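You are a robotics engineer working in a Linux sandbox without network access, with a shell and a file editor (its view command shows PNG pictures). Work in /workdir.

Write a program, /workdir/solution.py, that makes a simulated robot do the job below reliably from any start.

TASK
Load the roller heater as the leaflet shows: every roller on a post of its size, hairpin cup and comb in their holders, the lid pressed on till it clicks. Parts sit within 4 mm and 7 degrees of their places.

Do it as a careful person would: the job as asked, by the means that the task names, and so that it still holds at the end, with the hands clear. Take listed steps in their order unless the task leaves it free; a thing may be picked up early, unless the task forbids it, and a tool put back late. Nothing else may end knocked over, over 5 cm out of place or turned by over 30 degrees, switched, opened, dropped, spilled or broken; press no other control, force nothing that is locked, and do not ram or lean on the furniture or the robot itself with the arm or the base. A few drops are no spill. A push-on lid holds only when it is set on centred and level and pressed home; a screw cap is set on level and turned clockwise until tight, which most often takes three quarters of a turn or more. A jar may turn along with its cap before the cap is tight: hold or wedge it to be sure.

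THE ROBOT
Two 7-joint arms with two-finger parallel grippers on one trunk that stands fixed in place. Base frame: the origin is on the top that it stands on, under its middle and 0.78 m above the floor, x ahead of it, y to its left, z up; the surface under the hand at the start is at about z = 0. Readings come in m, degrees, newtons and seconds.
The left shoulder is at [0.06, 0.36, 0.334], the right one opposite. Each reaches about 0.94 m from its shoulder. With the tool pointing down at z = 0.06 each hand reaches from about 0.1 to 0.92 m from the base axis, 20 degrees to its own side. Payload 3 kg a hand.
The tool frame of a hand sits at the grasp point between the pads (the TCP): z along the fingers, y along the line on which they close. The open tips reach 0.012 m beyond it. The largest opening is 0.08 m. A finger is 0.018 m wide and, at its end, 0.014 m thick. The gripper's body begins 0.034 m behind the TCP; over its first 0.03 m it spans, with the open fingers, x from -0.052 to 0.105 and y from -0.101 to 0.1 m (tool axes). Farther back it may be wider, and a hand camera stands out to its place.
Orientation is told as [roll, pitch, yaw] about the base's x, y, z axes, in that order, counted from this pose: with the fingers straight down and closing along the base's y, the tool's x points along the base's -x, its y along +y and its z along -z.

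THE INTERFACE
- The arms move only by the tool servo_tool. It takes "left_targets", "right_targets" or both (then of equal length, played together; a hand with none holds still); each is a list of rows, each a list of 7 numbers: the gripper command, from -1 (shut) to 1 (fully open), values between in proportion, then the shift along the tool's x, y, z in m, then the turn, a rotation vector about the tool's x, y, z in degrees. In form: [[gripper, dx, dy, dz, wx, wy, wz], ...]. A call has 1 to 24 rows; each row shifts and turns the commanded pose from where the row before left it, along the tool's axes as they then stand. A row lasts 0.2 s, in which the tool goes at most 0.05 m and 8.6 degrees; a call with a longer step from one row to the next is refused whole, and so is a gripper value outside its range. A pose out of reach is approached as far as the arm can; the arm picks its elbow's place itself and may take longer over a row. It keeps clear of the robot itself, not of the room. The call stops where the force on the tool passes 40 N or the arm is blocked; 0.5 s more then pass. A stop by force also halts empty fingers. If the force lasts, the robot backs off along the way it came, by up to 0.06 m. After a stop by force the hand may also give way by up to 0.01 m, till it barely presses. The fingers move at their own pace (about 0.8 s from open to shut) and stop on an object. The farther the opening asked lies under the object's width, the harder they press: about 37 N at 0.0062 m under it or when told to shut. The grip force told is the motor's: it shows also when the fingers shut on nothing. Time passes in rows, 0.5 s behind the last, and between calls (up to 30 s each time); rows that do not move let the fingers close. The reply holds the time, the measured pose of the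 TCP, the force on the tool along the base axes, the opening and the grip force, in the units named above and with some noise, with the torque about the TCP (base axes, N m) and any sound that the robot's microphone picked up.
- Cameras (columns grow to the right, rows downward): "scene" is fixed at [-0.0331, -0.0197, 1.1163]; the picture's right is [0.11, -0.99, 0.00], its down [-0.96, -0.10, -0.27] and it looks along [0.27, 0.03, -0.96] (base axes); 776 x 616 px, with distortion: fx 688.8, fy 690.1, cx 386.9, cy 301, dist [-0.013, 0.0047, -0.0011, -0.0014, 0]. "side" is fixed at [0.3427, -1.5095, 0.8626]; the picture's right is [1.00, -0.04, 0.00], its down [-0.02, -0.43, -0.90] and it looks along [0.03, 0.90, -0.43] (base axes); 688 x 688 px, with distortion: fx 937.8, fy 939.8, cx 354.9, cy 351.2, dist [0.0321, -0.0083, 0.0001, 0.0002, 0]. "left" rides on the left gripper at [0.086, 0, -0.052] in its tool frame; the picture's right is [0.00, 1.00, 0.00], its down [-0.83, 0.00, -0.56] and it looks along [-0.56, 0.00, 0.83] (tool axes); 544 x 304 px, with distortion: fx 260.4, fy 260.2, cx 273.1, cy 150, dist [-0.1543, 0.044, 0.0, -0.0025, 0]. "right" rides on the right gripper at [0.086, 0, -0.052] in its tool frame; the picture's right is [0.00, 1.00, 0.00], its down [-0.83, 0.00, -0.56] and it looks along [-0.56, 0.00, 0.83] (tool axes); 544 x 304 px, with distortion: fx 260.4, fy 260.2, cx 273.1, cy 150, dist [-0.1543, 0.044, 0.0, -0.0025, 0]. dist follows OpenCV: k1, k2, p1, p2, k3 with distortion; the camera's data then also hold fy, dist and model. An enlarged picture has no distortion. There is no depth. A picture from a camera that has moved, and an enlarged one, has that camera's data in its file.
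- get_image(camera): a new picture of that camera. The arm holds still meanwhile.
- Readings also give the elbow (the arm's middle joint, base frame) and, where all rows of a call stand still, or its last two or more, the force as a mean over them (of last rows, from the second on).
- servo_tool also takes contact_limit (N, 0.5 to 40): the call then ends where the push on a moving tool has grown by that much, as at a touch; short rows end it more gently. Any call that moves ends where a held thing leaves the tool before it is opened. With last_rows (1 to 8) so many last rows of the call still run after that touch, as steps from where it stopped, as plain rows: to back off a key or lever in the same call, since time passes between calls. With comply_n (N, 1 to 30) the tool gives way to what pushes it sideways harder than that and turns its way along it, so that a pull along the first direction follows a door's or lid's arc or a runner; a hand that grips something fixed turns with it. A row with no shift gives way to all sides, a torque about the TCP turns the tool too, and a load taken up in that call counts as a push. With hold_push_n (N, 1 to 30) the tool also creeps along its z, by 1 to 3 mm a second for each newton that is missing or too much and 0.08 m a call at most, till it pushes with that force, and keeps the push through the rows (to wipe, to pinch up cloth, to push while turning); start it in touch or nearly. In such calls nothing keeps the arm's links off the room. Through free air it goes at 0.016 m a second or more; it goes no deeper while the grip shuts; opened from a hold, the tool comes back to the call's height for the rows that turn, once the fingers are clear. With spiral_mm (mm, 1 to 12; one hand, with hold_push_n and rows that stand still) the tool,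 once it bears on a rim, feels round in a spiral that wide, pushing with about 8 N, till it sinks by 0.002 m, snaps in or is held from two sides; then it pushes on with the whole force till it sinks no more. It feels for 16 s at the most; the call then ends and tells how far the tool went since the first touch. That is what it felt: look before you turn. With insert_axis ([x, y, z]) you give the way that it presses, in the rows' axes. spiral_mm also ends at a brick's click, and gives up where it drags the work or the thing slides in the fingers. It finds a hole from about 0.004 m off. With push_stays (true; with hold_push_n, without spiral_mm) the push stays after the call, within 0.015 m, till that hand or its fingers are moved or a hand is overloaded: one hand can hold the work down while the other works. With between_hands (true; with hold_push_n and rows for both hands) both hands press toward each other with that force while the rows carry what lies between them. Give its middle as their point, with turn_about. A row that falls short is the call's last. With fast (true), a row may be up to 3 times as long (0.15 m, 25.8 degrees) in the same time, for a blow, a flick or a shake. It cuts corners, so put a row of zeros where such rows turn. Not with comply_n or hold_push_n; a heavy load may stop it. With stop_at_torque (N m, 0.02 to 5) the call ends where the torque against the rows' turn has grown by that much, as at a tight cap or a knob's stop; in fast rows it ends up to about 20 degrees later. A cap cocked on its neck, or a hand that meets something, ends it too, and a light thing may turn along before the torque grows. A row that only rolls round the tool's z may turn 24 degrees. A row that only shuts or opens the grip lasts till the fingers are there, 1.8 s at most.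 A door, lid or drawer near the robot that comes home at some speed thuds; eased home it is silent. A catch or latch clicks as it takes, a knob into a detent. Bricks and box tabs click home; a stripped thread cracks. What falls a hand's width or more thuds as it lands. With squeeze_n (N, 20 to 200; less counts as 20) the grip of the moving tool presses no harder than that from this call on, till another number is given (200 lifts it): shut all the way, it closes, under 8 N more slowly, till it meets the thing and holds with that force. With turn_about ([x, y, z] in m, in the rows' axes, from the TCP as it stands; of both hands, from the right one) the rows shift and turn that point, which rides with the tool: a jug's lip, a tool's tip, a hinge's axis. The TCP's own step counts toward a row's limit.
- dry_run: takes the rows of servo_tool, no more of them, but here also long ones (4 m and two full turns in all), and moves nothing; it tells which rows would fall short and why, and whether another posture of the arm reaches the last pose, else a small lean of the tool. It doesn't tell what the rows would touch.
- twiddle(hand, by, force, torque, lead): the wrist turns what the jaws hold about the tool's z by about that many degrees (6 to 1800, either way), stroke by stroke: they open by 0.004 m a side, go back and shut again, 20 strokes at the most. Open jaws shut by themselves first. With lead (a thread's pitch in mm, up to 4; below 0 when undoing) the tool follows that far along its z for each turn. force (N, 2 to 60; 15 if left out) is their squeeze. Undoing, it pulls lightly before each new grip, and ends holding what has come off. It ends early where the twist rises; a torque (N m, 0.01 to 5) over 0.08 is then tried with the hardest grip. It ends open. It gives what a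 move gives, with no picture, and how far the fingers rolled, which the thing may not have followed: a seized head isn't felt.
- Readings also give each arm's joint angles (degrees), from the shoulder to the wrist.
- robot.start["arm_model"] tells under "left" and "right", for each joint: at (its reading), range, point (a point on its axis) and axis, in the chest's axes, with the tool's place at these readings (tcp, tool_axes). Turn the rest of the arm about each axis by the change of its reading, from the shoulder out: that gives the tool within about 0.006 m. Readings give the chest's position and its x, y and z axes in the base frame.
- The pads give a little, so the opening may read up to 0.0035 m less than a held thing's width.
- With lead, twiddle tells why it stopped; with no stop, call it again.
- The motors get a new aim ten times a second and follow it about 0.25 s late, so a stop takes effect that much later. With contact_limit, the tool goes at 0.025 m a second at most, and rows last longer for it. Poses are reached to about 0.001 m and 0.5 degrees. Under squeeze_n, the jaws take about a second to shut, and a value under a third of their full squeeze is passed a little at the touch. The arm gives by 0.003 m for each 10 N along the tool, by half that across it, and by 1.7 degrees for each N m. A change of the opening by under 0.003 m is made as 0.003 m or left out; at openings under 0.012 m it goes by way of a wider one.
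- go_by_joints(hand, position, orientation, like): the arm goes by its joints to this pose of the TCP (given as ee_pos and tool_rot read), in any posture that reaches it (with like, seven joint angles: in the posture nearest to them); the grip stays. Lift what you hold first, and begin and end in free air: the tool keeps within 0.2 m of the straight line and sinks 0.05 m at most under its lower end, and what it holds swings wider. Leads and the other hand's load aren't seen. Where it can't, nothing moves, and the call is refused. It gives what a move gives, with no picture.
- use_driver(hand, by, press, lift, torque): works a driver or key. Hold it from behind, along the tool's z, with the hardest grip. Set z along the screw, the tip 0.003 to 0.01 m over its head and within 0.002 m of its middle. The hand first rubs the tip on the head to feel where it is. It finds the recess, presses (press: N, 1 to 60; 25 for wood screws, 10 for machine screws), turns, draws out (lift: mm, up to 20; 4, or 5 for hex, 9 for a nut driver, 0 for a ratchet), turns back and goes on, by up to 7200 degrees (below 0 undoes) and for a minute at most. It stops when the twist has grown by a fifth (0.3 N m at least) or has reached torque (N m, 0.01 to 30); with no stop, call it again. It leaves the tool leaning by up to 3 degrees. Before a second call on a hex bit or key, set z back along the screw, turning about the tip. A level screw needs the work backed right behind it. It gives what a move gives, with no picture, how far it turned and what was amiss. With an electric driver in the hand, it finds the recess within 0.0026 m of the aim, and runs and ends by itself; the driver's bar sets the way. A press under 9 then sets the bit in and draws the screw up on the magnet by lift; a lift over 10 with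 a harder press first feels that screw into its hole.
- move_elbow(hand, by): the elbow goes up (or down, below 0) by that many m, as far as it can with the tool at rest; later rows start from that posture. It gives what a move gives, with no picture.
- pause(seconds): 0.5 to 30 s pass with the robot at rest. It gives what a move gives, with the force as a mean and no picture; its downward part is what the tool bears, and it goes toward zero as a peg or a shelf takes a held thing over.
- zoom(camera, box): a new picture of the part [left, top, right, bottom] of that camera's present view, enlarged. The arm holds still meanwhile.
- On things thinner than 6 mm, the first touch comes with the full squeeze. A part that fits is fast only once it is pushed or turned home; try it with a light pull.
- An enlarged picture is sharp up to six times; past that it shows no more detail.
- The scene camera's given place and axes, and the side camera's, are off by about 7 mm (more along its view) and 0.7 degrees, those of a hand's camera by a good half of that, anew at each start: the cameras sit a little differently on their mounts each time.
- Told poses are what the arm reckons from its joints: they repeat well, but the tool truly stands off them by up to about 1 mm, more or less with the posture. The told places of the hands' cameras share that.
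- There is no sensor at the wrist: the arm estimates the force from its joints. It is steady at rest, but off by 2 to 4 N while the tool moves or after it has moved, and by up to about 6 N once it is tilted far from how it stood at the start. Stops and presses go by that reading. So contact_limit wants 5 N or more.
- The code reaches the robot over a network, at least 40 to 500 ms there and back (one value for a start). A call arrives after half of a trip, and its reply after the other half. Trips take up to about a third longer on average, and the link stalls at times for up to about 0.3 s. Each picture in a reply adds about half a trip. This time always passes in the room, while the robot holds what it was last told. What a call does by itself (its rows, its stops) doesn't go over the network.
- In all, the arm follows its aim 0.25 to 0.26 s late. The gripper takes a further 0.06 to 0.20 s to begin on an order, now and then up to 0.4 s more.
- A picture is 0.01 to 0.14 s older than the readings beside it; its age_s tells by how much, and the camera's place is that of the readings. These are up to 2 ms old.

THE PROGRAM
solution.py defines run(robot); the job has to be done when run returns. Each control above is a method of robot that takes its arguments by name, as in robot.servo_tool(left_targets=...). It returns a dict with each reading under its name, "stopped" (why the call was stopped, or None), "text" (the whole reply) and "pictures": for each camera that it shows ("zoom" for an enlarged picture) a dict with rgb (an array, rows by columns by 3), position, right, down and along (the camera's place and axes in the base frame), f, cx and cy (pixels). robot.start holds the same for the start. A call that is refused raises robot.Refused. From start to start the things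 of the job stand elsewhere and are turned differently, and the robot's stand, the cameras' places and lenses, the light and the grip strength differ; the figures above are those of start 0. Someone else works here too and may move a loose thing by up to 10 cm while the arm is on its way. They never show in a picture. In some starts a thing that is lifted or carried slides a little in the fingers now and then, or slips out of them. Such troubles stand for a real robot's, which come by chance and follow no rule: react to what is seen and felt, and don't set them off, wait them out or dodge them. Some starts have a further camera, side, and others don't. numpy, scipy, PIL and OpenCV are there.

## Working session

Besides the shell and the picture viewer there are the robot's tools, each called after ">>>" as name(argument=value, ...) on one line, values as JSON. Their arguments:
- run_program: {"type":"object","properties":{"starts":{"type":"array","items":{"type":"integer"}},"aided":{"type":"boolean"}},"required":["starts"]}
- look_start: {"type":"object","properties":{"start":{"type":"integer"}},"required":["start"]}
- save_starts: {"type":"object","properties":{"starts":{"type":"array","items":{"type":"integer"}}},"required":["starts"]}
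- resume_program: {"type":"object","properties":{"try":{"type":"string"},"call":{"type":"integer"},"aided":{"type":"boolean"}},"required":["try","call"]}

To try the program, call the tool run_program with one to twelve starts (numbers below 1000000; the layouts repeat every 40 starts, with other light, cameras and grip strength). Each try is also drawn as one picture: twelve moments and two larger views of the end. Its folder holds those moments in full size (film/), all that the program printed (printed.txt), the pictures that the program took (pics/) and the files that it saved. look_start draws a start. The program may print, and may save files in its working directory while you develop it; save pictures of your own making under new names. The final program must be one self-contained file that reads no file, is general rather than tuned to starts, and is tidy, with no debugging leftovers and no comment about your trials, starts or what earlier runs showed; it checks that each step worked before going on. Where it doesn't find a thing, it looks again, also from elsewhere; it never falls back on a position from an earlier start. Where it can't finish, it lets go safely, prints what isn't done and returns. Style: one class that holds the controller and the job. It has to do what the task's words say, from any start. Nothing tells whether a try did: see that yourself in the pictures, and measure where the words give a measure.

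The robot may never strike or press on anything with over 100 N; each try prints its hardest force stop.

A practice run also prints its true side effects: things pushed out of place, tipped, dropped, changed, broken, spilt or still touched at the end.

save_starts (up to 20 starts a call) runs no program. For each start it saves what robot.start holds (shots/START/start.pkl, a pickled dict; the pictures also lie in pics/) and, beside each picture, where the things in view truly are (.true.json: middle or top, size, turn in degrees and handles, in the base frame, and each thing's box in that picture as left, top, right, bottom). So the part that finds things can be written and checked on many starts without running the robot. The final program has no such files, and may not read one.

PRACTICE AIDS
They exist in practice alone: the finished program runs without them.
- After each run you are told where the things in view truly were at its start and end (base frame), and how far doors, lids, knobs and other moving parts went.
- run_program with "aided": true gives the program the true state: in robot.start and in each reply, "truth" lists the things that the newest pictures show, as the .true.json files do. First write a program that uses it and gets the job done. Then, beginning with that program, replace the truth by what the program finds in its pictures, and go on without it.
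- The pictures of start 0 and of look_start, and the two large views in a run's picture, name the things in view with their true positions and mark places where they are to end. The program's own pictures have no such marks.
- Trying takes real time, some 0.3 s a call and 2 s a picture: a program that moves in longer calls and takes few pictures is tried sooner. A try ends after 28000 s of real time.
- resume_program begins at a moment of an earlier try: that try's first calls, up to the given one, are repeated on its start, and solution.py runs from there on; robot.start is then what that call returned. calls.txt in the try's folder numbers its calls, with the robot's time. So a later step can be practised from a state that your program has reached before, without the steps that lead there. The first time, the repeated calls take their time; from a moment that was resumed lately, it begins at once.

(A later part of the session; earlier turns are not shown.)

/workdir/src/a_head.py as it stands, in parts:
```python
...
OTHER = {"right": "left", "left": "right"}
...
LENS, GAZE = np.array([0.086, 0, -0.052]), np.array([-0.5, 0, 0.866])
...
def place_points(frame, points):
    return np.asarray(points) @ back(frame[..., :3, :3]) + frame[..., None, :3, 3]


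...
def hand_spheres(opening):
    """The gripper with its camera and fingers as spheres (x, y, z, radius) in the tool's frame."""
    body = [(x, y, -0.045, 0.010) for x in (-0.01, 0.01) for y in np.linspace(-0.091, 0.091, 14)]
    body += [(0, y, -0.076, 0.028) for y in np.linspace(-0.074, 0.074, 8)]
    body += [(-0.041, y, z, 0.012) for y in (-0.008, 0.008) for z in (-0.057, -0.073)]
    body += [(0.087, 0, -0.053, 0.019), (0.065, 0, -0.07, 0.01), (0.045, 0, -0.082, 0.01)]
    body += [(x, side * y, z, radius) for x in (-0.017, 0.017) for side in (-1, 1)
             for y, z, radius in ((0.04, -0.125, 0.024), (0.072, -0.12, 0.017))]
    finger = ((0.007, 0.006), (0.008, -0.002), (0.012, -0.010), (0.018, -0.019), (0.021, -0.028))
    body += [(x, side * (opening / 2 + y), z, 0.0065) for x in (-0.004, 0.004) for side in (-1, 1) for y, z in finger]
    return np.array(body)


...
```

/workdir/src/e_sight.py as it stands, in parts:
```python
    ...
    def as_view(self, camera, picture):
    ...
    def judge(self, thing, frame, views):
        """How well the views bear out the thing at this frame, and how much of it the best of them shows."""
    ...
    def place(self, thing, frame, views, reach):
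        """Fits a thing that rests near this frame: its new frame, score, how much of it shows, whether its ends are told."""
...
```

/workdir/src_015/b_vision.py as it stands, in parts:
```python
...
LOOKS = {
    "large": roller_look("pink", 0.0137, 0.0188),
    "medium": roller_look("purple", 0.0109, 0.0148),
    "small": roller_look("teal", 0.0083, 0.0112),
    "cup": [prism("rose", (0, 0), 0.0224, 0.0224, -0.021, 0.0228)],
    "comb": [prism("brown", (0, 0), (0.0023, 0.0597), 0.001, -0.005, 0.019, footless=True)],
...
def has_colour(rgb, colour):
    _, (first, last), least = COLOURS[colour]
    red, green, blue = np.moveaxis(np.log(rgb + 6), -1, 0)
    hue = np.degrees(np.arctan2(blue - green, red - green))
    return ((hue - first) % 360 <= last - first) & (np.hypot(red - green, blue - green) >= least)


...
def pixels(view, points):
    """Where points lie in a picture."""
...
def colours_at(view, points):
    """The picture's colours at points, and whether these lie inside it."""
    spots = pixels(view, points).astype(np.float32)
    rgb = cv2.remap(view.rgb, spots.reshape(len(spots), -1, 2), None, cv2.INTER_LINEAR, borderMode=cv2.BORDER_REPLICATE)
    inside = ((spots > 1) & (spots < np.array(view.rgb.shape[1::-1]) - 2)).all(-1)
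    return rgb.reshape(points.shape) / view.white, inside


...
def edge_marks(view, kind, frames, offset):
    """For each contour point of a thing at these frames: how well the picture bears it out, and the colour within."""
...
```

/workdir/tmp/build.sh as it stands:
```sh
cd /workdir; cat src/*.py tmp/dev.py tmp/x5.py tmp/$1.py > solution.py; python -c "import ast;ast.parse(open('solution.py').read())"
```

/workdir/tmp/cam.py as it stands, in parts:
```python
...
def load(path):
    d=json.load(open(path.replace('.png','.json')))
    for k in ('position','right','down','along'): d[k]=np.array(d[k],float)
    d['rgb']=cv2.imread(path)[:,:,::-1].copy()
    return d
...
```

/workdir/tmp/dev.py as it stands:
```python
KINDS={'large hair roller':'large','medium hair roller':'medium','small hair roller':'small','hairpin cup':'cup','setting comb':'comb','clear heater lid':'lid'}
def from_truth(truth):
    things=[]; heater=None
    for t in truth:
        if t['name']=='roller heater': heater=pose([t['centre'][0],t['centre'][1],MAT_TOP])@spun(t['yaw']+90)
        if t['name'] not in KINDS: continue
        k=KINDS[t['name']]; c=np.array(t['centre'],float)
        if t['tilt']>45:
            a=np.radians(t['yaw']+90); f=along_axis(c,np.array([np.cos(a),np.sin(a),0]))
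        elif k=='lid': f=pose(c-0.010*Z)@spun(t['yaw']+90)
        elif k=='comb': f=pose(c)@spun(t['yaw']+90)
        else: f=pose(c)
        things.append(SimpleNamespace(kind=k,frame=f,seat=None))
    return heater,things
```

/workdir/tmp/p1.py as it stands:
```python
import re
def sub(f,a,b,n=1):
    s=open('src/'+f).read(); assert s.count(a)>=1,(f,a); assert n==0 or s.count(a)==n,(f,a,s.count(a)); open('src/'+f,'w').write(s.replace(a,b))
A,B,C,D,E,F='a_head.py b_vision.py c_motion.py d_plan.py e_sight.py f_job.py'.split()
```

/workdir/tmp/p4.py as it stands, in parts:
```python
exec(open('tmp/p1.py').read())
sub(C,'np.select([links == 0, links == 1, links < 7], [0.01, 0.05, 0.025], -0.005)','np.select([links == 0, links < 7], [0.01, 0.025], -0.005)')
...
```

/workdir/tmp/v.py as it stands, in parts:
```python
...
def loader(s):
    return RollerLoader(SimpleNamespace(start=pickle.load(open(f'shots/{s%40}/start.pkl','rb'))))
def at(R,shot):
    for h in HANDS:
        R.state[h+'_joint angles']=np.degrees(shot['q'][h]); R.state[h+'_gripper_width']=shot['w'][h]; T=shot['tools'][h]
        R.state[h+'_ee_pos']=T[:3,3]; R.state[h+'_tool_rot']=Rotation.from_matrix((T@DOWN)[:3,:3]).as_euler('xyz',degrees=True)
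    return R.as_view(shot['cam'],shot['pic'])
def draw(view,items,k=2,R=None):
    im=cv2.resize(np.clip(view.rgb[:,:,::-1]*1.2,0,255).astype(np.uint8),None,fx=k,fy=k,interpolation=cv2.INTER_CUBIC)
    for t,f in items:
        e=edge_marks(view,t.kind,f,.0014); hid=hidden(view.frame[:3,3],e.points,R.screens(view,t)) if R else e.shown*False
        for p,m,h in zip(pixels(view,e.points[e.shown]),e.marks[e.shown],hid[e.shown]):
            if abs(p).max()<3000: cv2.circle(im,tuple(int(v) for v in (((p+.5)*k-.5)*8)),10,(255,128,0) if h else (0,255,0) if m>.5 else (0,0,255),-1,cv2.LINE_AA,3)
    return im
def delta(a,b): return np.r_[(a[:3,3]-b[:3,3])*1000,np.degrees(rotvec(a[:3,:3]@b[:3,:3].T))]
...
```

View /workdir/tmp/m0.png

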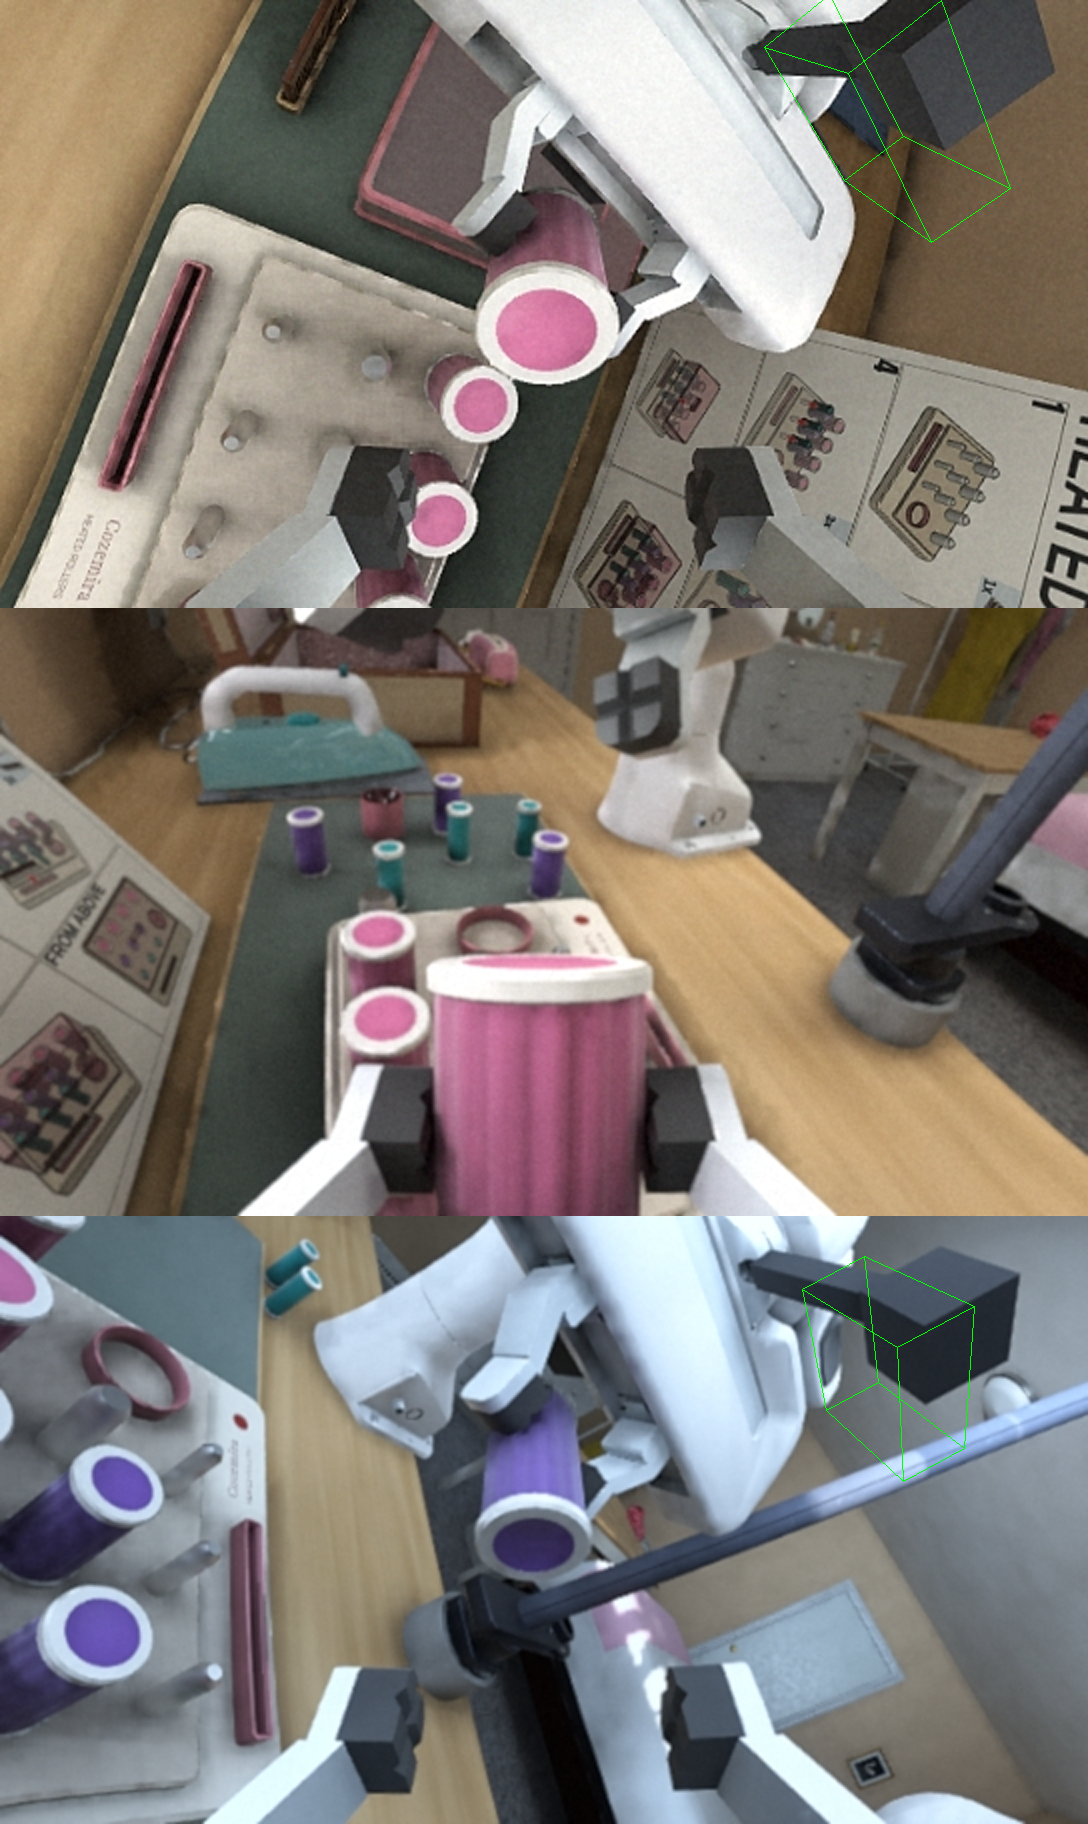

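```bash
cd /workdir && cat > tmp/g9.py <<'E'
exec(open('tmp/v.py').read())
from scipy.optimize import least_squares
obs={('016_start41',61):[(902,55),(943,148),(1054,70)],('016_start66',77):[(935,31),(1019,56),(1013,134),(925,186),(868,146),(925,119)]}
V=[]
for (run,i),pts in obs.items():
    R=loader(int(run.split('start')[1])); S=pickle.load(open(f'runs/{run}/shots.pkl','rb')); sh=S[int(i)]; at(R,sh)
    R.mounts=sh['mounts']
    V.append((R.as_view(sh['cam'],sh['pic']),sh['tools'][OTHER[sh['cam']]],np.array(pts),sh))
look=np.array([-.56,0,.83]); up=np.array([.83,0,.56])
def C(p): return np.array([LENS+p[0]*look+p[1]*up+a*p[2]*up+b*p[3]*Y+c*p[4]*look for a in(-1,1) for b in (-1,1) for c in (-1,1)])
def res(p):
    r=[]
    for v,T,pts,_ in V:
        P=(pixels(v,place_points(T,C(p)))+.5)*2
        r+=list((P[cdist(pts,P).argmin(1)]-pts).ravel())
    return r
s=least_squares(res,[-.013,0,.0125,.0125,.0125],x_scale=.001); print(s.x*1000,s.fun); print(C(s.x)*1000)
out=[]
for v,T,pts,sh in V:
    im=cv2.resize(sh['pic']['rgb'][:,:,::-1],None,fx=2,fy=2,interpolation=cv2.INTER_CUBIC); P=(pixels(v,place_points(T,C(s.x)))+.5)*2
    for a in range(8):
        for b in range(a):
            if bin(a^b).count('1')==1: cv2.line(im,tuple(P[a].astype(int).tolist()),tuple(P[b].astype(int).tolist()),(0,255,0),1)
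    B=hand_spheres(sh['w'][OTHER[sh['cam']]]); c=place_points(T,B[:,:3])
    for p,r,cc in zip(pixels(v,c),B[:,3],c): cv2.circle(im,tuple(((p+.5)*2).astype(int).tolist()),int(2*r*v.focus[0]/((cc-v.frame[:3,3])@v.frame[:3,2])),(0,0,255),1)
    out.append(im[:400,350:])
cv2.imwrite('tmp/m0.png',np.vstack(out))
E
python tmp/g9.py
```

```text
[-15.89  -1.82  11.91  11.17  12.23] [ 4.13  0.58  3.41 -2.09  5.68 -5.15  2.54  1.55 -1.91  4.06 -6.72  7.5  -3.84  1.38 -4.13  0.03 -5.58 -5.99]
[[ 90.35 -11.17 -83.03]
 [ 76.65 -11.17 -62.73]
 [ 90.35  11.17 -83.03]
 [ 76.65  11.17 -62.73]
 [110.11 -11.17 -69.69]
 [ 96.42 -11.17 -49.39]
 [110.11  11.17 -69.69]
 [ 96.42  11.17 -49.39]]
```

View /workdir/tmp/m0.png

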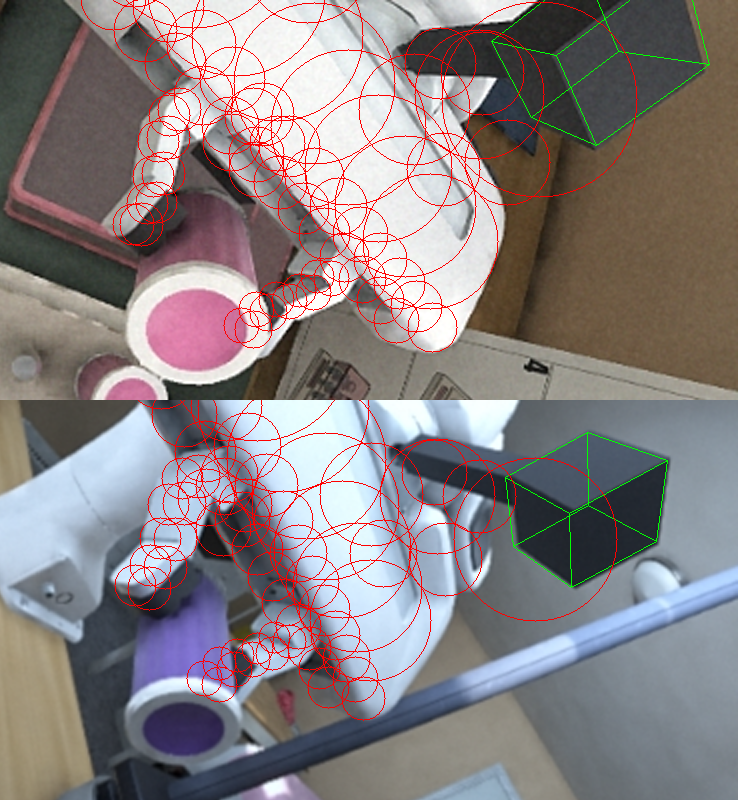

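```bash
cd /workdir && export OMP_NUM_THREADS=1 && python - <<'E'
exec(open('tmp/p1.py').read())
sub(A,"[(0.087, 0, -0.053, 0.019), (0.065, 0, -0.07, 0.01), (0.045, 0, -0.082, 0.01)]","[(0.0935, 0, -0.066, 0.021), (0.066, 0, -0.075, 0.01), (0.046, 0, -0.08, 0.01)]")
E
(timeout 560 python tmp/t3.py 0 2 22 4 21 26 1 10 11 34 0 25 2 3 > tmp/o1.txt 2>&1 &) ; timeout 560 python tmp/t3.py 1 2 22 26 1 10 11 34 0 5 6 7 8 9 > tmp/o2.txt 2>&1; sleep 15; cat tmp/o1.txt tmp/o2.txt | cut -c1-220
```

```text
The heater is loaded and its lid has clicked.
22 seated 13 t 43   large [ 0.111 -0.222] LY  l c12.7 gap 5 room 29 lean 18 off [-0.007  0.     0.   ] | SETDOWN [ 0.415 -0.17   0.029] 
  comb [0.21 0.32]   r c11.6 gap 21 room 29 lean 36 off [ 0.    -0.052  0.017] | seat lift 0.003 r c7.4 gap 7 room 3 lean 36 
The heater is loaded and its lid has clicked.
4 seated 13 t 25   comb [0.198 0.328]   r c14.7 gap 7 room 21 lean 37 off [ 0.005 -0.052  0.017] | seat lift 0.003 r c8.2 gap 7 room 1 lean 36 
The heater is loaded and its lid has clicked.
21 seated 13 t 28   small [ 0.192 -0.392]   l c9.4 gap 17 room 23 lean 36 | seat lift 0.012 l c11.7 gap 3 room 69 lean 36 
  comb [0.21 0.32]   r c11.6 gap 21 room 29 lean 36 off [ 0.    -0.052  0.017] | seat lift 0.003 r c7.4 gap 7 room 3 lean 36 
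Setback: the small part stopped 40 mm above its seat
The heater is loaded and its lid has clicked.
26 seated 13 t 28   medium [ 0.166 -0.229] LY  l c10.0 gap 5 room 40 lean 18 off [-0.001  0.     0.019] | SETDOWN [ 0.285 -0.26   0.025] 
  small [ 0.196 -0.347]   l c8.7 gap 8 room 9 lean 24 | seat lift 0 l c6.2 gap 10 room 86 lean 24 
  small [ 0.197 -0.4  ]   l c9.8 gap 17 room 19 lean 36 | seat lift 0.012 l c10.6 gap 5 room 59 lean 36 | seat lift 0.012 l c11.4 gap 3 room 59 lean 36 
Setback: the right hand ended 70 mm from its goal (unreachable)
The heater is loaded and its lid has clicked.
1 seated 13 t 32   large [ 0.191 -0.385]   r c9.8 gap 11 room 28 lean 48 | seat lift 0 r c6.5 gap 12 room 37 lean 48 
  large [ 0.167 -0.256] LY  l c9.5 gap 7 room 23 lean 9 off [-0.001  0.     0.019] | SETDOWN [ 0.465 -0.22   0.029] 
  large [ 0.465 -0.22 ] LY  r c8.5 gap 6 room 63 lean 9 off [-0.001 -0.     0.019] | SETDOWN [ 0.465 -0.38   0.029] 
The heater is loaded and its lid has clicked.
10 seated 13 t 25   medium [ 0.168 -0.268] LY  l c10.2 gap 4 room 21 lean 27 off [-0.006  0.    -0.019] 
The heater is loaded and its lid has clicked.
11 seated 13 t 30   medium [0.173 0.242] LY  r c10.1 gap 8 room 34 lean 12 off [-0.003 -0.001  0.019] | SETDOWN [ 0.45  -0.09   0.025] 
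  comb [0.26 0.42]   r c8.5 gap 9 room 4 lean 8 off [ 0.005 -0.035  0.017] | seat lift 0.003 r c2.8 gap 7 room 64 lean 0 
The heater is loaded and its lid has clicked.
34 seated 13 t 26 
The heater is loaded and its lid has clicked.
0 seated 13 t 29   small [ 0.174 -0.24 ] LY  l c8.5 gap 12 room 18 lean 0 off [-0.004  0.     0.019] | SETDOWN [ 0.274 -0.229  0.022] 
  comb [0.252 0.38 ]   l c8.8 gap 20 room 45 lean 60 off [0.    0.035 0.017] 
The heater is loaded and its lid has clicked.
25 seated 13 t 21 
The heater is loaded and its lid has clicked.
2 seated 13 t 23 
Setback: the right hand ended 110 mm from its goal (unreachable)
The heater is loaded and its lid has clicked.
22 seated 13 t 40   large [ 0.111 -0.222] LY  l c12.7 gap 5 room 29 lean 18 off [-0.007  0.     0.   ] | SETDOWN [ 0.415 -0.31   0.029] 
  small [ 0.122 -0.094] LY  l c8.1 gap 11 room 30 lean 9 off [-0.004  0.     0.019] | SETDOWN [ 0.25  -0.21   0.022] 
  comb [0.21 0.32]   r c11.6 gap 21 room 29 lean 36 off [ 0.    -0.052  0.017] | seat lift 0.003 r c7.4 gap 7 room 3 lean 36 
Setback: the small part stopped 40 mm above its seat
The heater is loaded and its lid has clicked.
26 seated 13 t 27   small [ 0.196 -0.347]   l c8.7 gap 8 room 9 lean 24 | seat lift 0 l c6.2 gap 10 room 86 lean 24 
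  small [ 0.197 -0.4  ]   l c9.8 gap 17 room 19 lean 36 | seat lift 0.012 l c10.6 gap 5 room 59 lean 36 | seat lift 0.012 l c11.4 gap 3 room 59 lean 36 
The heater is loaded and its lid has clicked.
1 seated 13 t 21   large [ 0.191 -0.385]   r c9.8 gap 11 room 28 lean 48 | seat lift 0 r c6.5 gap 12 room 37 lean 48 
The heater is loaded and its lid has clicked.
10 seated 13 t 28   medium [ 0.168 -0.268] LY  l c13.2 gap 4 room 21 lean 27 off [-0.006  0.     0.019] | SETDOWN [ 0.285 -0.3    0.025] 
The heater is loaded and its lid has clicked.
11 seated 13 t 28   comb [0.26 0.42]   r c8.5 gap 9 room 4 lean 8 off [ 0.005 -0.035  0.017] | seat lift 0.003 r c2.8 gap 7 room 64 lean 0 
The heater is loaded and its lid has clicked.
34 seated 13 t 33   large [ 0.166 -0.002] LY  r c7.4 gap 17 room 37 lean 0 off [-0.001  0.     0.019] | SETDOWN [ 0.468 -0.175  0.029] 
  medium [ 0.182 -0.267] LY  l c9.1 gap 12 room 19 lean 18 off [-0.001  0.     0.   ] | SETDOWN [ 0.273 -0.255  0.025] 
The heater is loaded and its lid has clicked.
0 seated 13 t 27   comb [0.252 0.38 ]   l c8.8 gap 20 room 45 lean 60 off [0.    0.035 0.017] 
The heater is loaded and its lid has clicked.
5 seated 13 t 30   comb [0.26 0.42]   r c8.5 gap 9 room 3 lean 8 off [ 0.005 -0.035  0.017] | seat lift 0.003 r c2.8 gap 7 room 64 lean 0 
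The heater is loaded and its lid has clicked.
6 seated 13 t 24 
The heater is loaded and its lid has clicked.
7 seated 13 t 22 
The heater is loaded and its lid has clicked.
8 seated 13 t 23 
The heater is loaded and its lid has clicked.
9 seated 13 t 24   small [ 0.163 -0.271] LY  l c10.8 gap 6 room 35 lean 45 off [-0.006  0.     0.019] | seat lift 0 l c11.4 gap 3 room 72 lean 45 
```

```bash
cd /workdir && cat tmp/m_all.py; sh tmp/build.sh m_all
```

```text
def MAIN(d): d.run()
```

>>> run_program(starts=[102,84,106,81])

```text
start 102: the program ran to its end; ended at 915 s after 475 calls; force stops 0; side effects: none; picture: runs/017_start102/film.png
truly, at the start (base frame, m): roller heater middle [0.295, 0.04, 0.052], turned -90.0 degrees; large hair roller middle [0.111, -0.222, 0.02], turned 85.0 degrees; large hair roller middle [0.282, -0.155, 0.04], turned -90.0 degrees; large hair roller middle [0.354, -0.227, 0.04], turned -90.0 degrees; large hair roller middle [0.426, -0.155, 0.04], turned -90.0 degrees; medium hair roller middle [0.21, -0.155, 0.04], turned -90.0 degrees; medium hair roller middle [0.282, -0.299, 0.04], turned -90.0 degrees; medium hair roller middle [0.426, -0.227, 0.04], turned -90.0 degrees; small hair roller middle [0.122, -0.094, 0.012], turned 91.0 degrees; small hair roller middle [0.282, -0.227, 0.04], turned -90.0 degrees; small hair roller middle [0.354, -0.155, 0.04], turned -90.0 degrees; hairpin cup middle [0.354, -0.299, 0.032], turned -90.0 degrees; setting comb middle [0.21, 0.32, 0.029], turned -90.0 degrees; clear heater lid middle [0.355, 0.342, 0.062], turned -90.0 degrees; iron heat dial middle [0.445, -0.485, 0.085], turned to 0.0 degrees (shut 0.0, open 270.0); leaflet middle [0.61, 0.04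, 0.133], turned -90.0 degrees
truly, at the end (base frame, m): roller heater middle [0.295, 0.04, 0.052], turned -90.0 degrees; large hair roller middle [0.367, -0.054, 0.081], turned 92.0 degrees; large hair roller middle [0.368, 0.132, 0.081], turned -45.0 degrees; large hair roller middle [0.368, 0.009, 0.081], turned -90.0 degrees; large hair roller middle [0.367, 0.071, 0.081], turned -105.0 degrees; medium hair roller middle [0.314, 0.132, 0.081], turned 29.0 degrees; medium hair roller middle [0.313, 0.018, 0.081], turned -31.0 degrees; medium hair roller middle [0.314, 0.076, 0.081], turned 45.0 degrees; small hair roller middle [0.262, 0.019, 0.081], turned 140.0 degrees; small hair roller middle [0.263, 0.075, 0.081], turned -45.0 degrees; small hair roller middle [0.263, 0.133, 0.081], turned 16.0 degrees; hairpin cup middle [0.288, -0.047, 0.073], turned -120.0 degrees; setting comb middle [0.21, 0.084, 0.063], turned 90.0 degrees; clear heater lid middle [0.317, 0.04, 0.096], turned -90.0 degrees; case lid middle [0.589, -0.85, 0.282], turned to 102.0 degrees (shut 0.0, open 102.0)
truly, parts that move: iron heat dial turns from 0 (shut) to 270 (open) degrees: 0 at the start, 0 to 0 on the way, 0 at the end; case lid turns from 0 (shut) to 102 (open) degrees: 102 at the start, 102 to 102 on the way, 102 at the end; left hasp turns from 0 (shut) to 100 (open) degrees: 100 at the start, 100 to 100 on the way, 100 at the end
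Setback: no room for the fingers at the comb part
Setback: the comb part is not as it was
The heater is loaded and its lid has clicked.

start 84: the program ran to its end; ended at 754 s after 419 calls; force stops 0; side effects: none; picture: runs/017_start84/film.png
truly, at the start (base frame, m): roller heater middle [0.283, 0.048, 0.052], turned -90.0 degrees; large hair roller middle [0.199, -0.291, 0.04], turned -90.0 degrees; large hair roller middle [0.27, -0.147, 0.04], turned -90.0 degrees; large hair roller middle [0.342, -0.219, 0.04], turned -90.0 degrees; large hair roller middle [0.414, -0.147, 0.04], turned -90.0 degrees; medium hair roller middle [0.198, -0.147, 0.04], turned -90.0 degrees; medium hair roller middle [0.312, -0.381, 0.04], turned -98.0 degrees; medium hair roller middle [0.414, -0.219, 0.04], turned -90.0 degrees; small hair roller middle [0.198, -0.219, 0.04], turned -90.0 degrees; small hair roller middle [0.27, -0.219, 0.04], turned -90.0 degrees; small hair roller middle [0.252, -0.381, 0.04], turned -47.0 degrees; hairpin cup middle [0.343, -0.291, 0.032], turned -90.0 degrees; setting comb middle [0.198, 0.328, 0.029], turned -90.0 degrees; clear heater lid middle [0.343, 0.35, 0.062], turned -90.0 degrees; iron heat dial middle [0.445, -0.485, 0.085], turned to 0.0 degrees (shut 0.0, open 270.0); leaflet middle [0.61, 0.04, 0.133], turned -90.0 degrees
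truly, at the end (base frame, m): roller heater middle [0.283, 0.048, 0.052], turned -90.0 degrees; large hair roller middle [0.356, 0.078, 0.081], turned 0.0 degrees; large hair roller middle [0.355, 0.14, 0.081], turned -90.0 degrees; large hair roller middle [0.355, 0.016, 0.081], turned -75.0 degrees; large hair roller middle [0.356, -0.045, 0.081], turned -90.0 degrees; medium hair roller middle [0.302, 0.14, 0.081], turned -30.0 degrees; medium hair roller middle [0.301, 0.027, 0.081], turned -83.0 degrees; medium hair roller middle [0.301, 0.085, 0.081], turned 45.0 degrees; small hair roller middle [0.25, 0.026, 0.081], turned -1.0 degrees; small hair roller middle [0.25, 0.084, 0.081], turned 0.0 degrees; small hair roller middle [0.25, 0.14, 0.081], turned -77.0 degrees; hairpin cup middle [0.275, -0.039, 0.073], turned -120.0 degrees; setting comb middle [0.198, 0.328, 0.029], turned -90.0 degrees; clear heater lid middle [0.405, 0.354, 0.062], turned -90.0 degrees; case lid middle [0.589, -0.85, 0.282], turned to 102.0 degrees (shut 0.0, open 102.0)
truly, parts that move: iron heat dial turns from 0 (shut) to 270 (open) degrees: 0 at the start, 0 to 0 on the way, 0 at the end; case lid turns from 0 (shut) to 102 (open) degrees: 102 at the start, 102 to 102 on the way, 102 at the end
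Setback: the comb part is not as it was
Setback: the comb part is not as it was
Setback: the comb part is not as it was
Setback: the comb part is not as it was
Setback: the comb part is not as it was
Setback: the comb part is not as it was
Setback: the comb part is not as it was
Setback: the comb part is not as it was
Not loaded: comb (1), lid (1)

start 106: the program ran to its end; ended at 653 s after 461 calls; force stops 0; side effects: none; picture: runs/017_start106/film.png
truly, at the start (base frame, m): roller heater middle [0.345, -0.01, 0.052], turned -90.0 degrees; large hair roller middle [0.26, -0.349, 0.04], turned -90.0 degrees; large hair roller middle [0.332, -0.205, 0.04], turned -90.0 degrees; large hair roller middle [0.404, -0.277, 0.04], turned -90.0 degrees; large hair roller middle [0.476, -0.205, 0.04], turned -90.0 degrees; medium hair roller middle [0.26, -0.205, 0.04], turned -90.0 degrees; medium hair roller middle [0.166, -0.229, 0.016], turned -91.0 degrees; medium hair roller middle [0.453, -0.437, 0.04], turned -6.0 degrees; small hair roller middle [0.197, -0.4, 0.031], turned -103.0 degrees; small hair roller middle [0.307, -0.44, 0.04], turned -101.0 degrees; small hair roller middle [0.196, -0.347, 0.031], turned 32.0 degrees; hairpin cup middle [0.404, -0.349, 0.032], turned -90.0 degrees; setting comb middle [0.26, 0.27, 0.029], turned -90.0 degrees; clear heater lid middle [0.405, 0.292, 0.062], turned -90.0 degrees; iron heat dial middle [0.495, -0.535, 0.085], turned to 0.0 degrees (shut 0.0, open 270.0); leaflet middle [0.66, -0.01, 0.133], turned -90.0 degrees
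truly, at the end (base frame, m): roller heater middle [0.345, -0.01, 0.052], turned -90.0 degrees; large hair roller middle [0.418, 0.021, 0.081], turned 1.0 degrees; large hair roller middle [0.417, 0.084, 0.081], turned -90.0 degrees; large hair roller middle [0.418, -0.041, 0.081], turned -14.0 degrees; large hair roller middle [0.417, -0.103, 0.081], turned -45.0 degrees; medium hair roller middle [0.363, 0.083, 0.081], turned -107.0 degrees; medium hair roller middle [0.363, -0.031, 0.081], turned -71.0 degrees; medium hair roller middle [0.363, 0.025, 0.081], turned -142.0 degrees; small hair roller middle [0.313, -0.031, 0.081], turned 32.0 degrees; small hair roller middle [0.312, 0.083, 0.081], turned -145.0 degrees; small hair roller middle [0.312, 0.025, 0.081], turned -2.0 degrees; hairpin cup middle [0.337, -0.097, 0.073], turned -46.0 degrees; setting comb middle [0.26, 0.035, 0.063], turned -90.0 degrees; clear heater lid middle [0.367, -0.01, 0.096], turned -90.0 degrees
truly, parts that move: iron heat dial turns from 0 (shut) to 270 (open) degrees: 0 at the start, 0 to 0 on the way, 0 at the end; left hasp turns from 0 (shut) to 100 (open) degrees: 100 at the start, 100 to 100 on the way, 100 at the end
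Setback: the medium part slipped out of the left hand
Setback: the small part slipped out of the left hand
The heater is loaded and its lid has clicked.

start 81: the program ran to its end; ended at 724 s after 386 calls; force stops 0; side effects: none; picture: runs/017_start81/film.png
truly, at the start (base frame, m): roller heater middle [0.345, -0.01, 0.052], turned -90.0 degrees; large hair roller middle [0.191, -0.385, 0.031], turned 163.0 degrees; large hair roller middle [0.167, -0.256, 0.02], turned -86.0 degrees; large hair roller middle [0.404, -0.277, 0.04], turned -90.0 degrees; large hair roller middle [0.476, -0.205, 0.04], turned -90.0 degrees; medium hair roller middle [0.26, -0.205, 0.04], turned -90.0 degrees; medium hair roller middle [0.332, -0.349, 0.04], turned -90.0 degrees; medium hair roller middle [0.476, -0.277, 0.04], turned -90.0 degrees; small hair roller middle [0.26, -0.277, 0.04], turned -90.0 degrees; small hair roller middle [0.332, -0.277, 0.04], turned -90.0 degrees; small hair roller middle [0.404, -0.205, 0.04], turned -90.0 degrees; hairpin cup middle [0.404, -0.349, 0.032], turned -90.0 degrees; setting comb middle [0.26, 0.27, 0.029], turned -90.0 degrees; clear heater lid middle [0.405, 0.292, 0.062], turned -90.0 degrees; iron heat dial middle [0.495, -0.535, 0.085], turned to 0.0 degrees (shut 0.0, open 270.0); iron middle [0.48, -0.535, 0.082], turned 0.0 degrees
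truly, at the end (base frame, m): roller heater middle [0.345, -0.01, 0.052], turned -90.0 degrees; large hair roller middle [0.417, -0.104, 0.081], turned -153.0 degrees; large hair roller middle [0.418, -0.041, 0.081], turned 135.0 degrees; large hair roller middle [0.418, 0.083, 0.081], turned -60.0 degrees; large hair roller middle [0.418, 0.021, 0.081], turned -106.0 degrees; medium hair roller middle [0.364, 0.084, 0.081], turned 14.0 degrees; medium hair roller middle [0.364, 0.027, 0.081], turned -16.0 degrees; medium hair roller middle [0.364, -0.03, 0.081], turned -135.0 degrees; small hair roller middle [0.313, 0.027, 0.081], turned -31.0 degrees; small hair roller middle [0.313, -0.031, 0.081], turned -16.0 degrees; small hair roller middle [0.313, 0.084, 0.081], turned 15.0 degrees; hairpin cup middle [0.337, -0.096, 0.073], turned -45.0 degrees; setting comb middle [0.26, 0.035, 0.063], turned -90.0 degrees; clear heater lid middle [0.367, -0.01, 0.096], turned -90.0 degrees
truly, parts that move: iron heat dial turns from 0 (shut) to 270 (open) degrees: 0 at the start, 0 to 0 on the way, 0 at the end
The heater is loaded and its lid has clicked.
```

```bash
cd /workdir; grep -vE "^  #" runs/017_start84/log.txt | tail -62 | cut -c1-200; echo; grep -vE "^  #" runs/017_start102/log.txt | tail -50 | cut -c1-200
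```

```text
  LOAD small slid [0. 0. 0.] 0.0 err  [0.95 1.  ]
SURVEY shots 77 80 missing {} seated 9
TAKE small [ 0.2496 -0.3804  0.0417]  left 7.3 0.0081 
  SNAP 81 left take small
  SIGHT small moved [2.7 0.6 0.5] err  [1.   0.91]
  SNAP 82 left take small
  SIGHT small moved [0.4 0.9 0.6] err  [0.97 1.  ]
SEAT left 0 0 4.9 0.0097
  SNAP 83 left seat small
HEATER MOVES [2.1 0.8 0.3] 0.18255368635737357
  LOAD small slid [0. 0. 0.] 0.0 err  [0.99 1.  ]
HEATER MOVES [-2.  -1.4 -1. ] 0.15404893041808096
SURVEY shots 84 87 missing {} seated 10
TAKE cup [ 0.3411 -0.291   0.0332]  left 2.0 0.0317 
  SNAP 88 left take cup
  SIGHT cup moved [ 1.5 -0.1  0.1] err  [1. 1.]
  SNAP 89 left take cup
  SIGHT cup moved [0.1 0.2 0.4] err  [1. 1.]
SEAT left 0 0 1.7 0.0087
  SNAP 90 left seat cup
  LOAD cup slid [0. 0. 0.] 0.0 err  [0.75 0.91]
SURVEY shots 91 94 missing {} seated 11
TAKE lid [0.3429 0.3495 0.0514]  right 16.5 0.0932 aside
  SNAP 95 right take lid
  SIGHT lid moved [-0.6  1.   0.3] err  [1.   0.75]
  SNAP 96 right take lid
  SIGHT lid moved [-0.2 -0.1  0.2] err  [0.97 0.63]
SETDOWN
SURVEY shots 97 100 missing {} seated 11
TAKE comb [0.1981 0.327  0.029 ]  right 14.5 0.0078 
  SNAP 101 right take comb
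Setback: the comb part is not as it was
SURVEY shots 102 105 missing {} seated 11
TAKE comb [0.1981 0.3269 0.029 ]  right 14.5 0.0079 
  SNAP 106 right take comb
Setback: the comb part is not as it was
SURVEY shots 107 110 missing {} seated 11
TAKE comb [0.1981 0.3269 0.029 ]  right 14.5 0.008 
  SNAP 111 right take comb
Setback: the comb part is not as it was
SURVEY shots 112 115 missing {} seated 11
TAKE comb [0.1981 0.3269 0.029 ]  right 14.5 0.0081 
  SNAP 116 right take comb
Setback: the comb part is not as it was
  REFUSED left [0.3985406291770198, 0.5969470768542198, 0.5309506602433316] go_by_joints was refused: it found no way there; nothing moved
SURVEY shots 117 120 missing {} seated 11
TAKE comb [0.1981 0.3269 0.029 ]  right 14.4 0.0082 
  SNAP 121 right take comb
Setback: the comb part is not as it was
SURVEY shots 122 125 missing {} seated 11
TAKE comb [0.1981 0.3269 0.029 ]  right 14.4 0.0083 
  SNAP 126 right take comb
Setback: the comb part is not as it was
SURVEY shots 127 130 missing {} seated 11
TAKE comb [0.1981 0.3269 0.029 ]  right 14.4 0.0084 
  SNAP 131 right take comb
Setback: the comb part is not as it was
SURVEY shots 132 135 missing {} seated 11
TAKE comb [0.1981 0.3268 0.029 ]  right 14.4 0.0085 
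  SNAP 136 right take comb
Setback: the comb part is not as it was
Not loaded: comb (1), lid (1)

TAKE cup [ 0.3541 -0.2988  0.0326]  left 1.9 0.0311 
  SNAP 100 left take cup
  SIGHT cup moved [ 0.7 -0.1  0.1] err  [1. 1.]
  SNAP 101 left take cup
  SIGHT cup moved [ 0.1 -0.1 -0.2] err  [1. 1.]
SEAT left 0 0 1.5 0.0093
  SNAP 102 left seat cup
  LOAD cup slid [0. 0. 0.] 0.0 err  [0.85 0.94]
SURVEY shots 103 106 missing {} seated 11
TAKE lid [0.3563 0.3419 0.0483]  right 11.9 0.0887 aside
  SNAP 107 right take lid
  SIGHT lid moved [-0.4  4.5  0.6] err  [0.78 0.75]
  SNAP 108 right take lid
  SIGHT lid moved [-0.4 -2.7  2.3] err  [0.91 0.61]
SETDOWN
SURVEY shots 109 112 missing {} seated 11
TAKE comb [0.2135 0.3193 0.029 ]  right 9.0 0.0084 
  SNAP 113 right take comb
  SIGHT comb moved [-3.2 -0.2  0. ] err  [1. 1.]
  SNAP 114 right take comb
  SIGHT comb moved [ 0.2  0.1 -0. ] err  [1. 1.]
Setback: no room for the fingers at the comb part
SURVEY shots 115 118 missing {} seated 11
TAKE comb [0.2108 0.3192 0.029 ]  right 9.5 0.0314 
  SNAP 119 right take comb
Setback: the comb part is not as it was
SURVEY shots 120 123 missing {} seated 11
TAKE comb [0.2108 0.3192 0.029 ]  left 12.6 0.0061 
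  SNAP 124 left take comb
  SIGHT comb moved [ 0.5 -2.4  0. ] err  [1. 1.]
  SNAP 125 left take comb
  SIGHT comb moved [-0.3  2.2  0. ] err  [1.   0.83]
MEET
  SNAP 126 right meet
  SNAP 127 left meet
  LOAD comb slid [0. 0. 0.] 0.0 err  [0.72 1.  ]
SEAT right 0 0.006 3.8 0.0102
  SNAP 128 right seat comb
  LOAD comb slid [0. 0. 0.] 0.0 err  [0.97 0.67]
SURVEY shots 129 132 missing {} seated 12
TAKE lid [ 0.4133 -0.249   0.0542]  right 0.8 0.0348 
  SNAP 133 right take lid
  SIGHT lid moved [ 1.4 -2.2 -0.7] err  [0.91 0.74]
  SNAP 134 right take lid
  SIGHT lid moved [-0.5  2.7 -1.2] err  [0.92 0.62]
SEAT right 0 0 0.5 0.0183
  SNAP 135 right seat lid
  LOAD lid slid [ 0.2  0.  -0.8] 0.2 err  [0.83 0.5 ]
SURVEY shots 136 139 missing {} seated 13
The heater is loaded and its lid has clicked.
```

```bash
cd /workdir && cat > tmp/h1.py <<'E'
exec(open('tmp/v.py').read())
out=[]
for run,i,kind in [a.split(':') for a in sys.argv[1:]]:
    R=loader(int(run.split('start')[1])); S=pickle.load(open(f'runs/{run}/shots.pkl','rb')); sh=S[int(i)]
    R.mounts=sh['mounts']; R.whites=sh['whites']; R.heater,R.mat,R.things=sh['heater'],sh['mat'],[SimpleNamespace(**t) for t in sh['things']]
    v=at(R,sh); t=[t for t in R.things if t.kind==kind][0]
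    f=R.place(t,t.frame,[v],.007); print(run,i,R.judge(t,t.frame,[v]),f.score,f.seen,delta(f.frame,t.frame),R.whites[sh['cam']])
    e=edge_marks(v,kind,f.frame,.0014); print(np.median(e.inner[e.shown],0), has_colour(e.inner[e.shown],LOOKS[kind][0].colour).mean(), e.marks[e.shown].mean())
    out.append(draw(v,[(t,f.frame)],2,R))
cv2.imwrite('tmp/m0.png',np.vstack(out))
E
python tmp/h1.py 017_start84:101:comb 017_start102:119:comb
```

```text
017_start84 101 (np.float64(0.7375080772902524), np.float64(1.0)) 0.2934942784882384 1.0 [-3.23  0.57 -0.   -0.   -0.    0.07] [0.97 0.99 1.04]
[92.33 78.77 63.62] 0.05263157894736842 0.9783142616274614
017_start102 119 (np.float64(0.8574508142056425), np.float64(1.0)) 0.23414703879906368 1.0 [ 2.4  -0.2   0.   -0.    0.    2.93] [1.07 0.97 0.97]
[71.93 67.63 53.78] 0.3157894736842105 0.7804901293302123
```

View /workdir/tmp/m0.png

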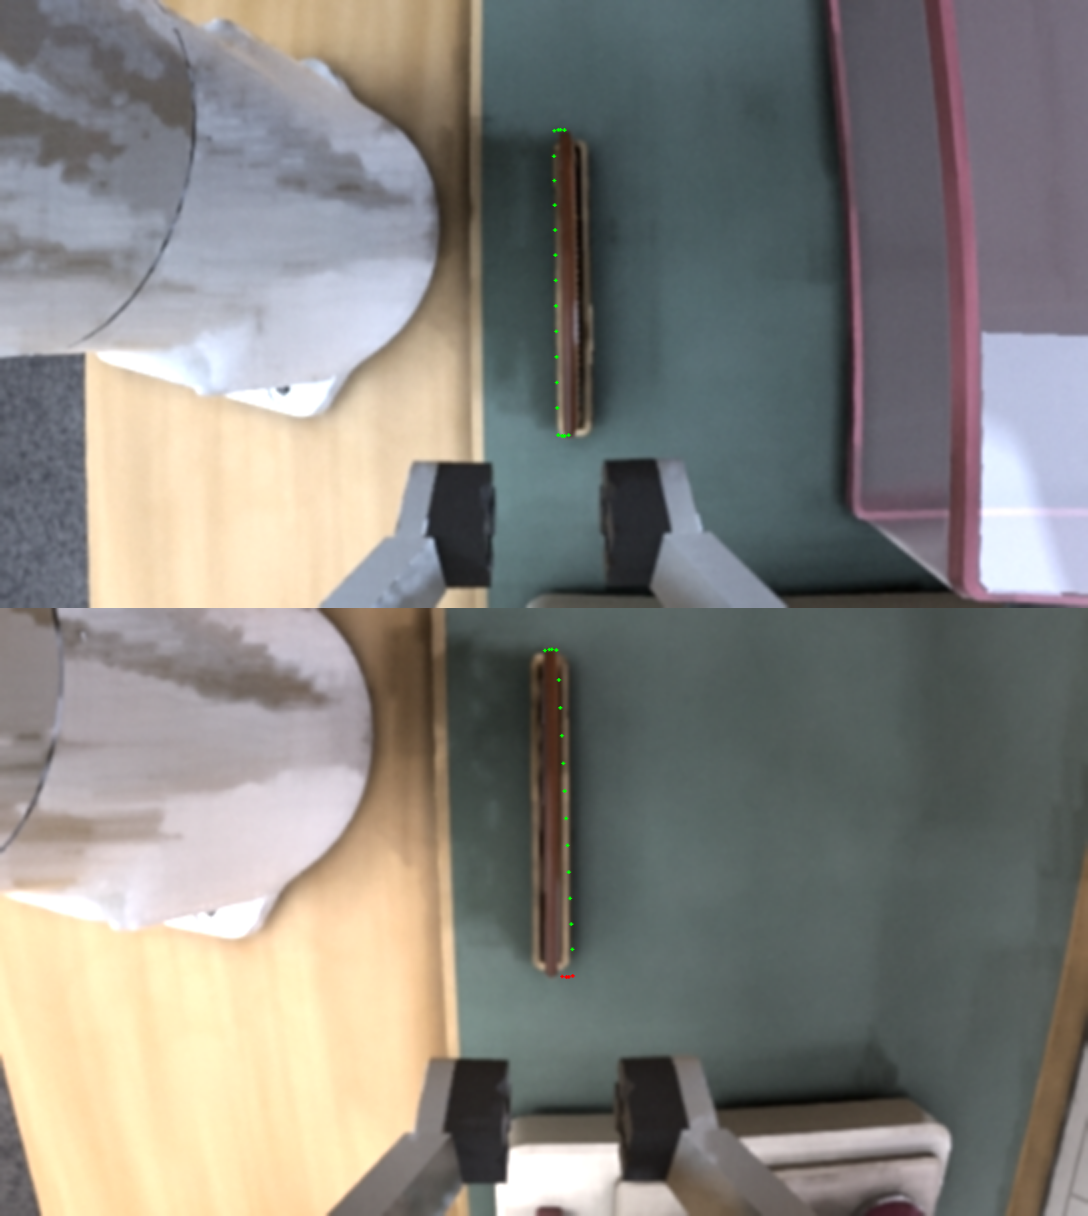

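```bash
cd /workdir && cat > tmp/h2.py <<'E'
exec(open('tmp/v.py').read())
out=[]; lib=[]
for run in sorted(glob.glob('runs/01[3-7]_start*')):
    try: S=pickle.load(open(run+'/shots.pkl','rb'))
    except Exception as e: continue
    s=int(run.split('start')[1]); R=loader(s)
    tr=[t for t in from_truth(json.load(open(f'shots/{s%40}/pics/000_scene.true.json'))['things'])[1] if t.kind=='comb'][0]
    idx=[i for i,sh in enumerate(S) if sh['tag']=='take comb' and 'mounts' in sh]
    if len(idx)>4: idx=idx[:1] if s==84 else idx[:5]
    for i in idx:
        sh=S[i]; R.mounts=sh['mounts']; R.whites=sh['whites']; v=at(R,sh)
        g=np.stack(np.meshgrid(np.linspace(-.02,.02,100),np.linspace(-.07,.07,350),[.019]),-1)[:,:,0]
        rgb,_=colours_at(v,place_points(tr.frame,g)); out.append(np.clip(rgb[:,:,::-1]*1.4,0,255).astype(np.uint8).copy()); cv2.putText(out[-1],f'{s}:{i}',(2,12),0,.4,(0,255,255))
        lib.append((run,i,tr.frame))
        print(run,i,[np.median(rgb[60:290,k],0).round().astype(int).tolist() for k in (20,36,40,50,60,64,80)])
pickle.dump(lib,open('tmp/comblib.pkl','wb'))
while len(out)%14: out.append(out[0]*0)
cv2.imwrite('tmp/m0.png',np.vstack([np.hstack(out[i:i+14]) for i in range(0,len(out),14)]))
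E
python tmp/h2.py
```

```text
runs/015_start5 122 [[33, 39, 39], [60, 51, 40], [50, 40, 32], [54, 30, 19], [87, 77, 70], [78, 74, 68], [55, 64, 70]]
runs/015_start5 123 [[41, 47, 47], [49, 46, 40], [75, 63, 51], [72, 41, 27], [104, 95, 85], [60, 60, 60], [71, 82, 89]]
runs/016_start41 129 [[35, 42, 37], [66, 59, 47], [44, 34, 24], [60, 36, 22], [59, 50, 37], [68, 63, 53], [48, 56, 54]]
runs/016_start41 130 [[35, 40, 36], [57, 48, 36], [43, 34, 23], [66, 38, 21], [88, 81, 71], [57, 55, 46], [54, 62, 60]]
runs/016_start44 107 [[37, 45, 44], [53, 49, 41], [43, 36, 30], [71, 51, 45], [39, 29, 22], [82, 73, 59], [50, 60, 60]]
runs/016_start44 108 [[35, 43, 41], [40, 40, 34], [68, 59, 45], [62, 42, 35], [32, 21, 13], [91, 81, 65], [47, 57, 57]]
runs/016_start44 113 [[37, 46, 44], [50, 48, 39], [47, 41, 31], [71, 52, 46], [36, 24, 17], [75, 65, 53], [49, 59, 58]]
runs/016_start44 114 [[38, 47, 44], [47, 46, 39], [59, 51, 41], [61, 41, 33], [34, 26, 18], [88, 79, 64], [50, 60, 59]]
runs/016_start44 119 [[40, 48, 46], [61, 57, 47], [68, 60, 47], [79, 55, 47], [38, 28, 21], [90, 81, 67], [54, 65, 64]]
runs/016_start66 118 [[39, 46, 44], [65, 56, 44], [41, 30, 20], [85, 52, 33], [106, 96, 81], [76, 78, 69], [68, 81, 81]]
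runs/016_start66 119 [[40, 47, 46], [67, 57, 42], [42, 34, 27], [72, 44, 27], [105, 104, 89], [61, 72, 70], [74, 88, 87]]
runs/017_start102 113 [[50, 61, 58], [47, 58, 55], [47, 56, 52], [71, 44, 28], [69, 58, 45], [43, 34, 25], [40, 46, 44]]
runs/017_start102 114 [[67, 79, 80], [67, 78, 79], [63, 73, 74], [50, 33, 21], [66, 62, 52], [38, 31, 23], [77, 91, 93]]
runs/017_start102 119 [[47, 59, 56], [82, 77, 65], [46, 39, 31], [74, 54, 45], [83, 75, 61], [92, 89, 75], [51, 63, 62]]
runs/017_start102 124 [[30, 38, 39], [49, 45, 38], [32, 26, 22], [63, 41, 29], [58, 55, 50], [36, 40, 40], [45, 58, 61]]
runs/017_start102 125 [[32, 39, 40], [17, 11, 6], [44, 40, 35], [57, 37, 29], [42, 47, 48], [39, 49, 52], [55, 71, 75]]
runs/017_start106 124 [[35, 42, 39], [54, 49, 39], [47, 38, 30], [47, 27, 15], [35, 27, 19], [45, 41, 34], [45, 52, 54]]
runs/017_start106 125 [[34, 40, 37], [51, 45, 34], [37, 30, 22], [58, 31, 17], [80, 70, 68], [52, 49, 45], [49, 57, 60]]
runs/017_start81 104 [[37, 44, 43], [41, 42, 37], [64, 56, 51], [49, 29, 19], [25, 17, 11], [46, 40, 31], [29, 35, 35]]
runs/017_start81 105 [[39, 44, 44], [34, 39, 39], [47, 43, 36], [40, 22, 12], [19, 12, 7], [53, 48, 38], [34, 40, 40]]
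runs/017_start84 101 [[46, 57, 53], [69, 65, 55], [90, 75, 60], [68, 44, 33], [24, 18, 13], [61, 53, 44], [39, 47, 47]]
```

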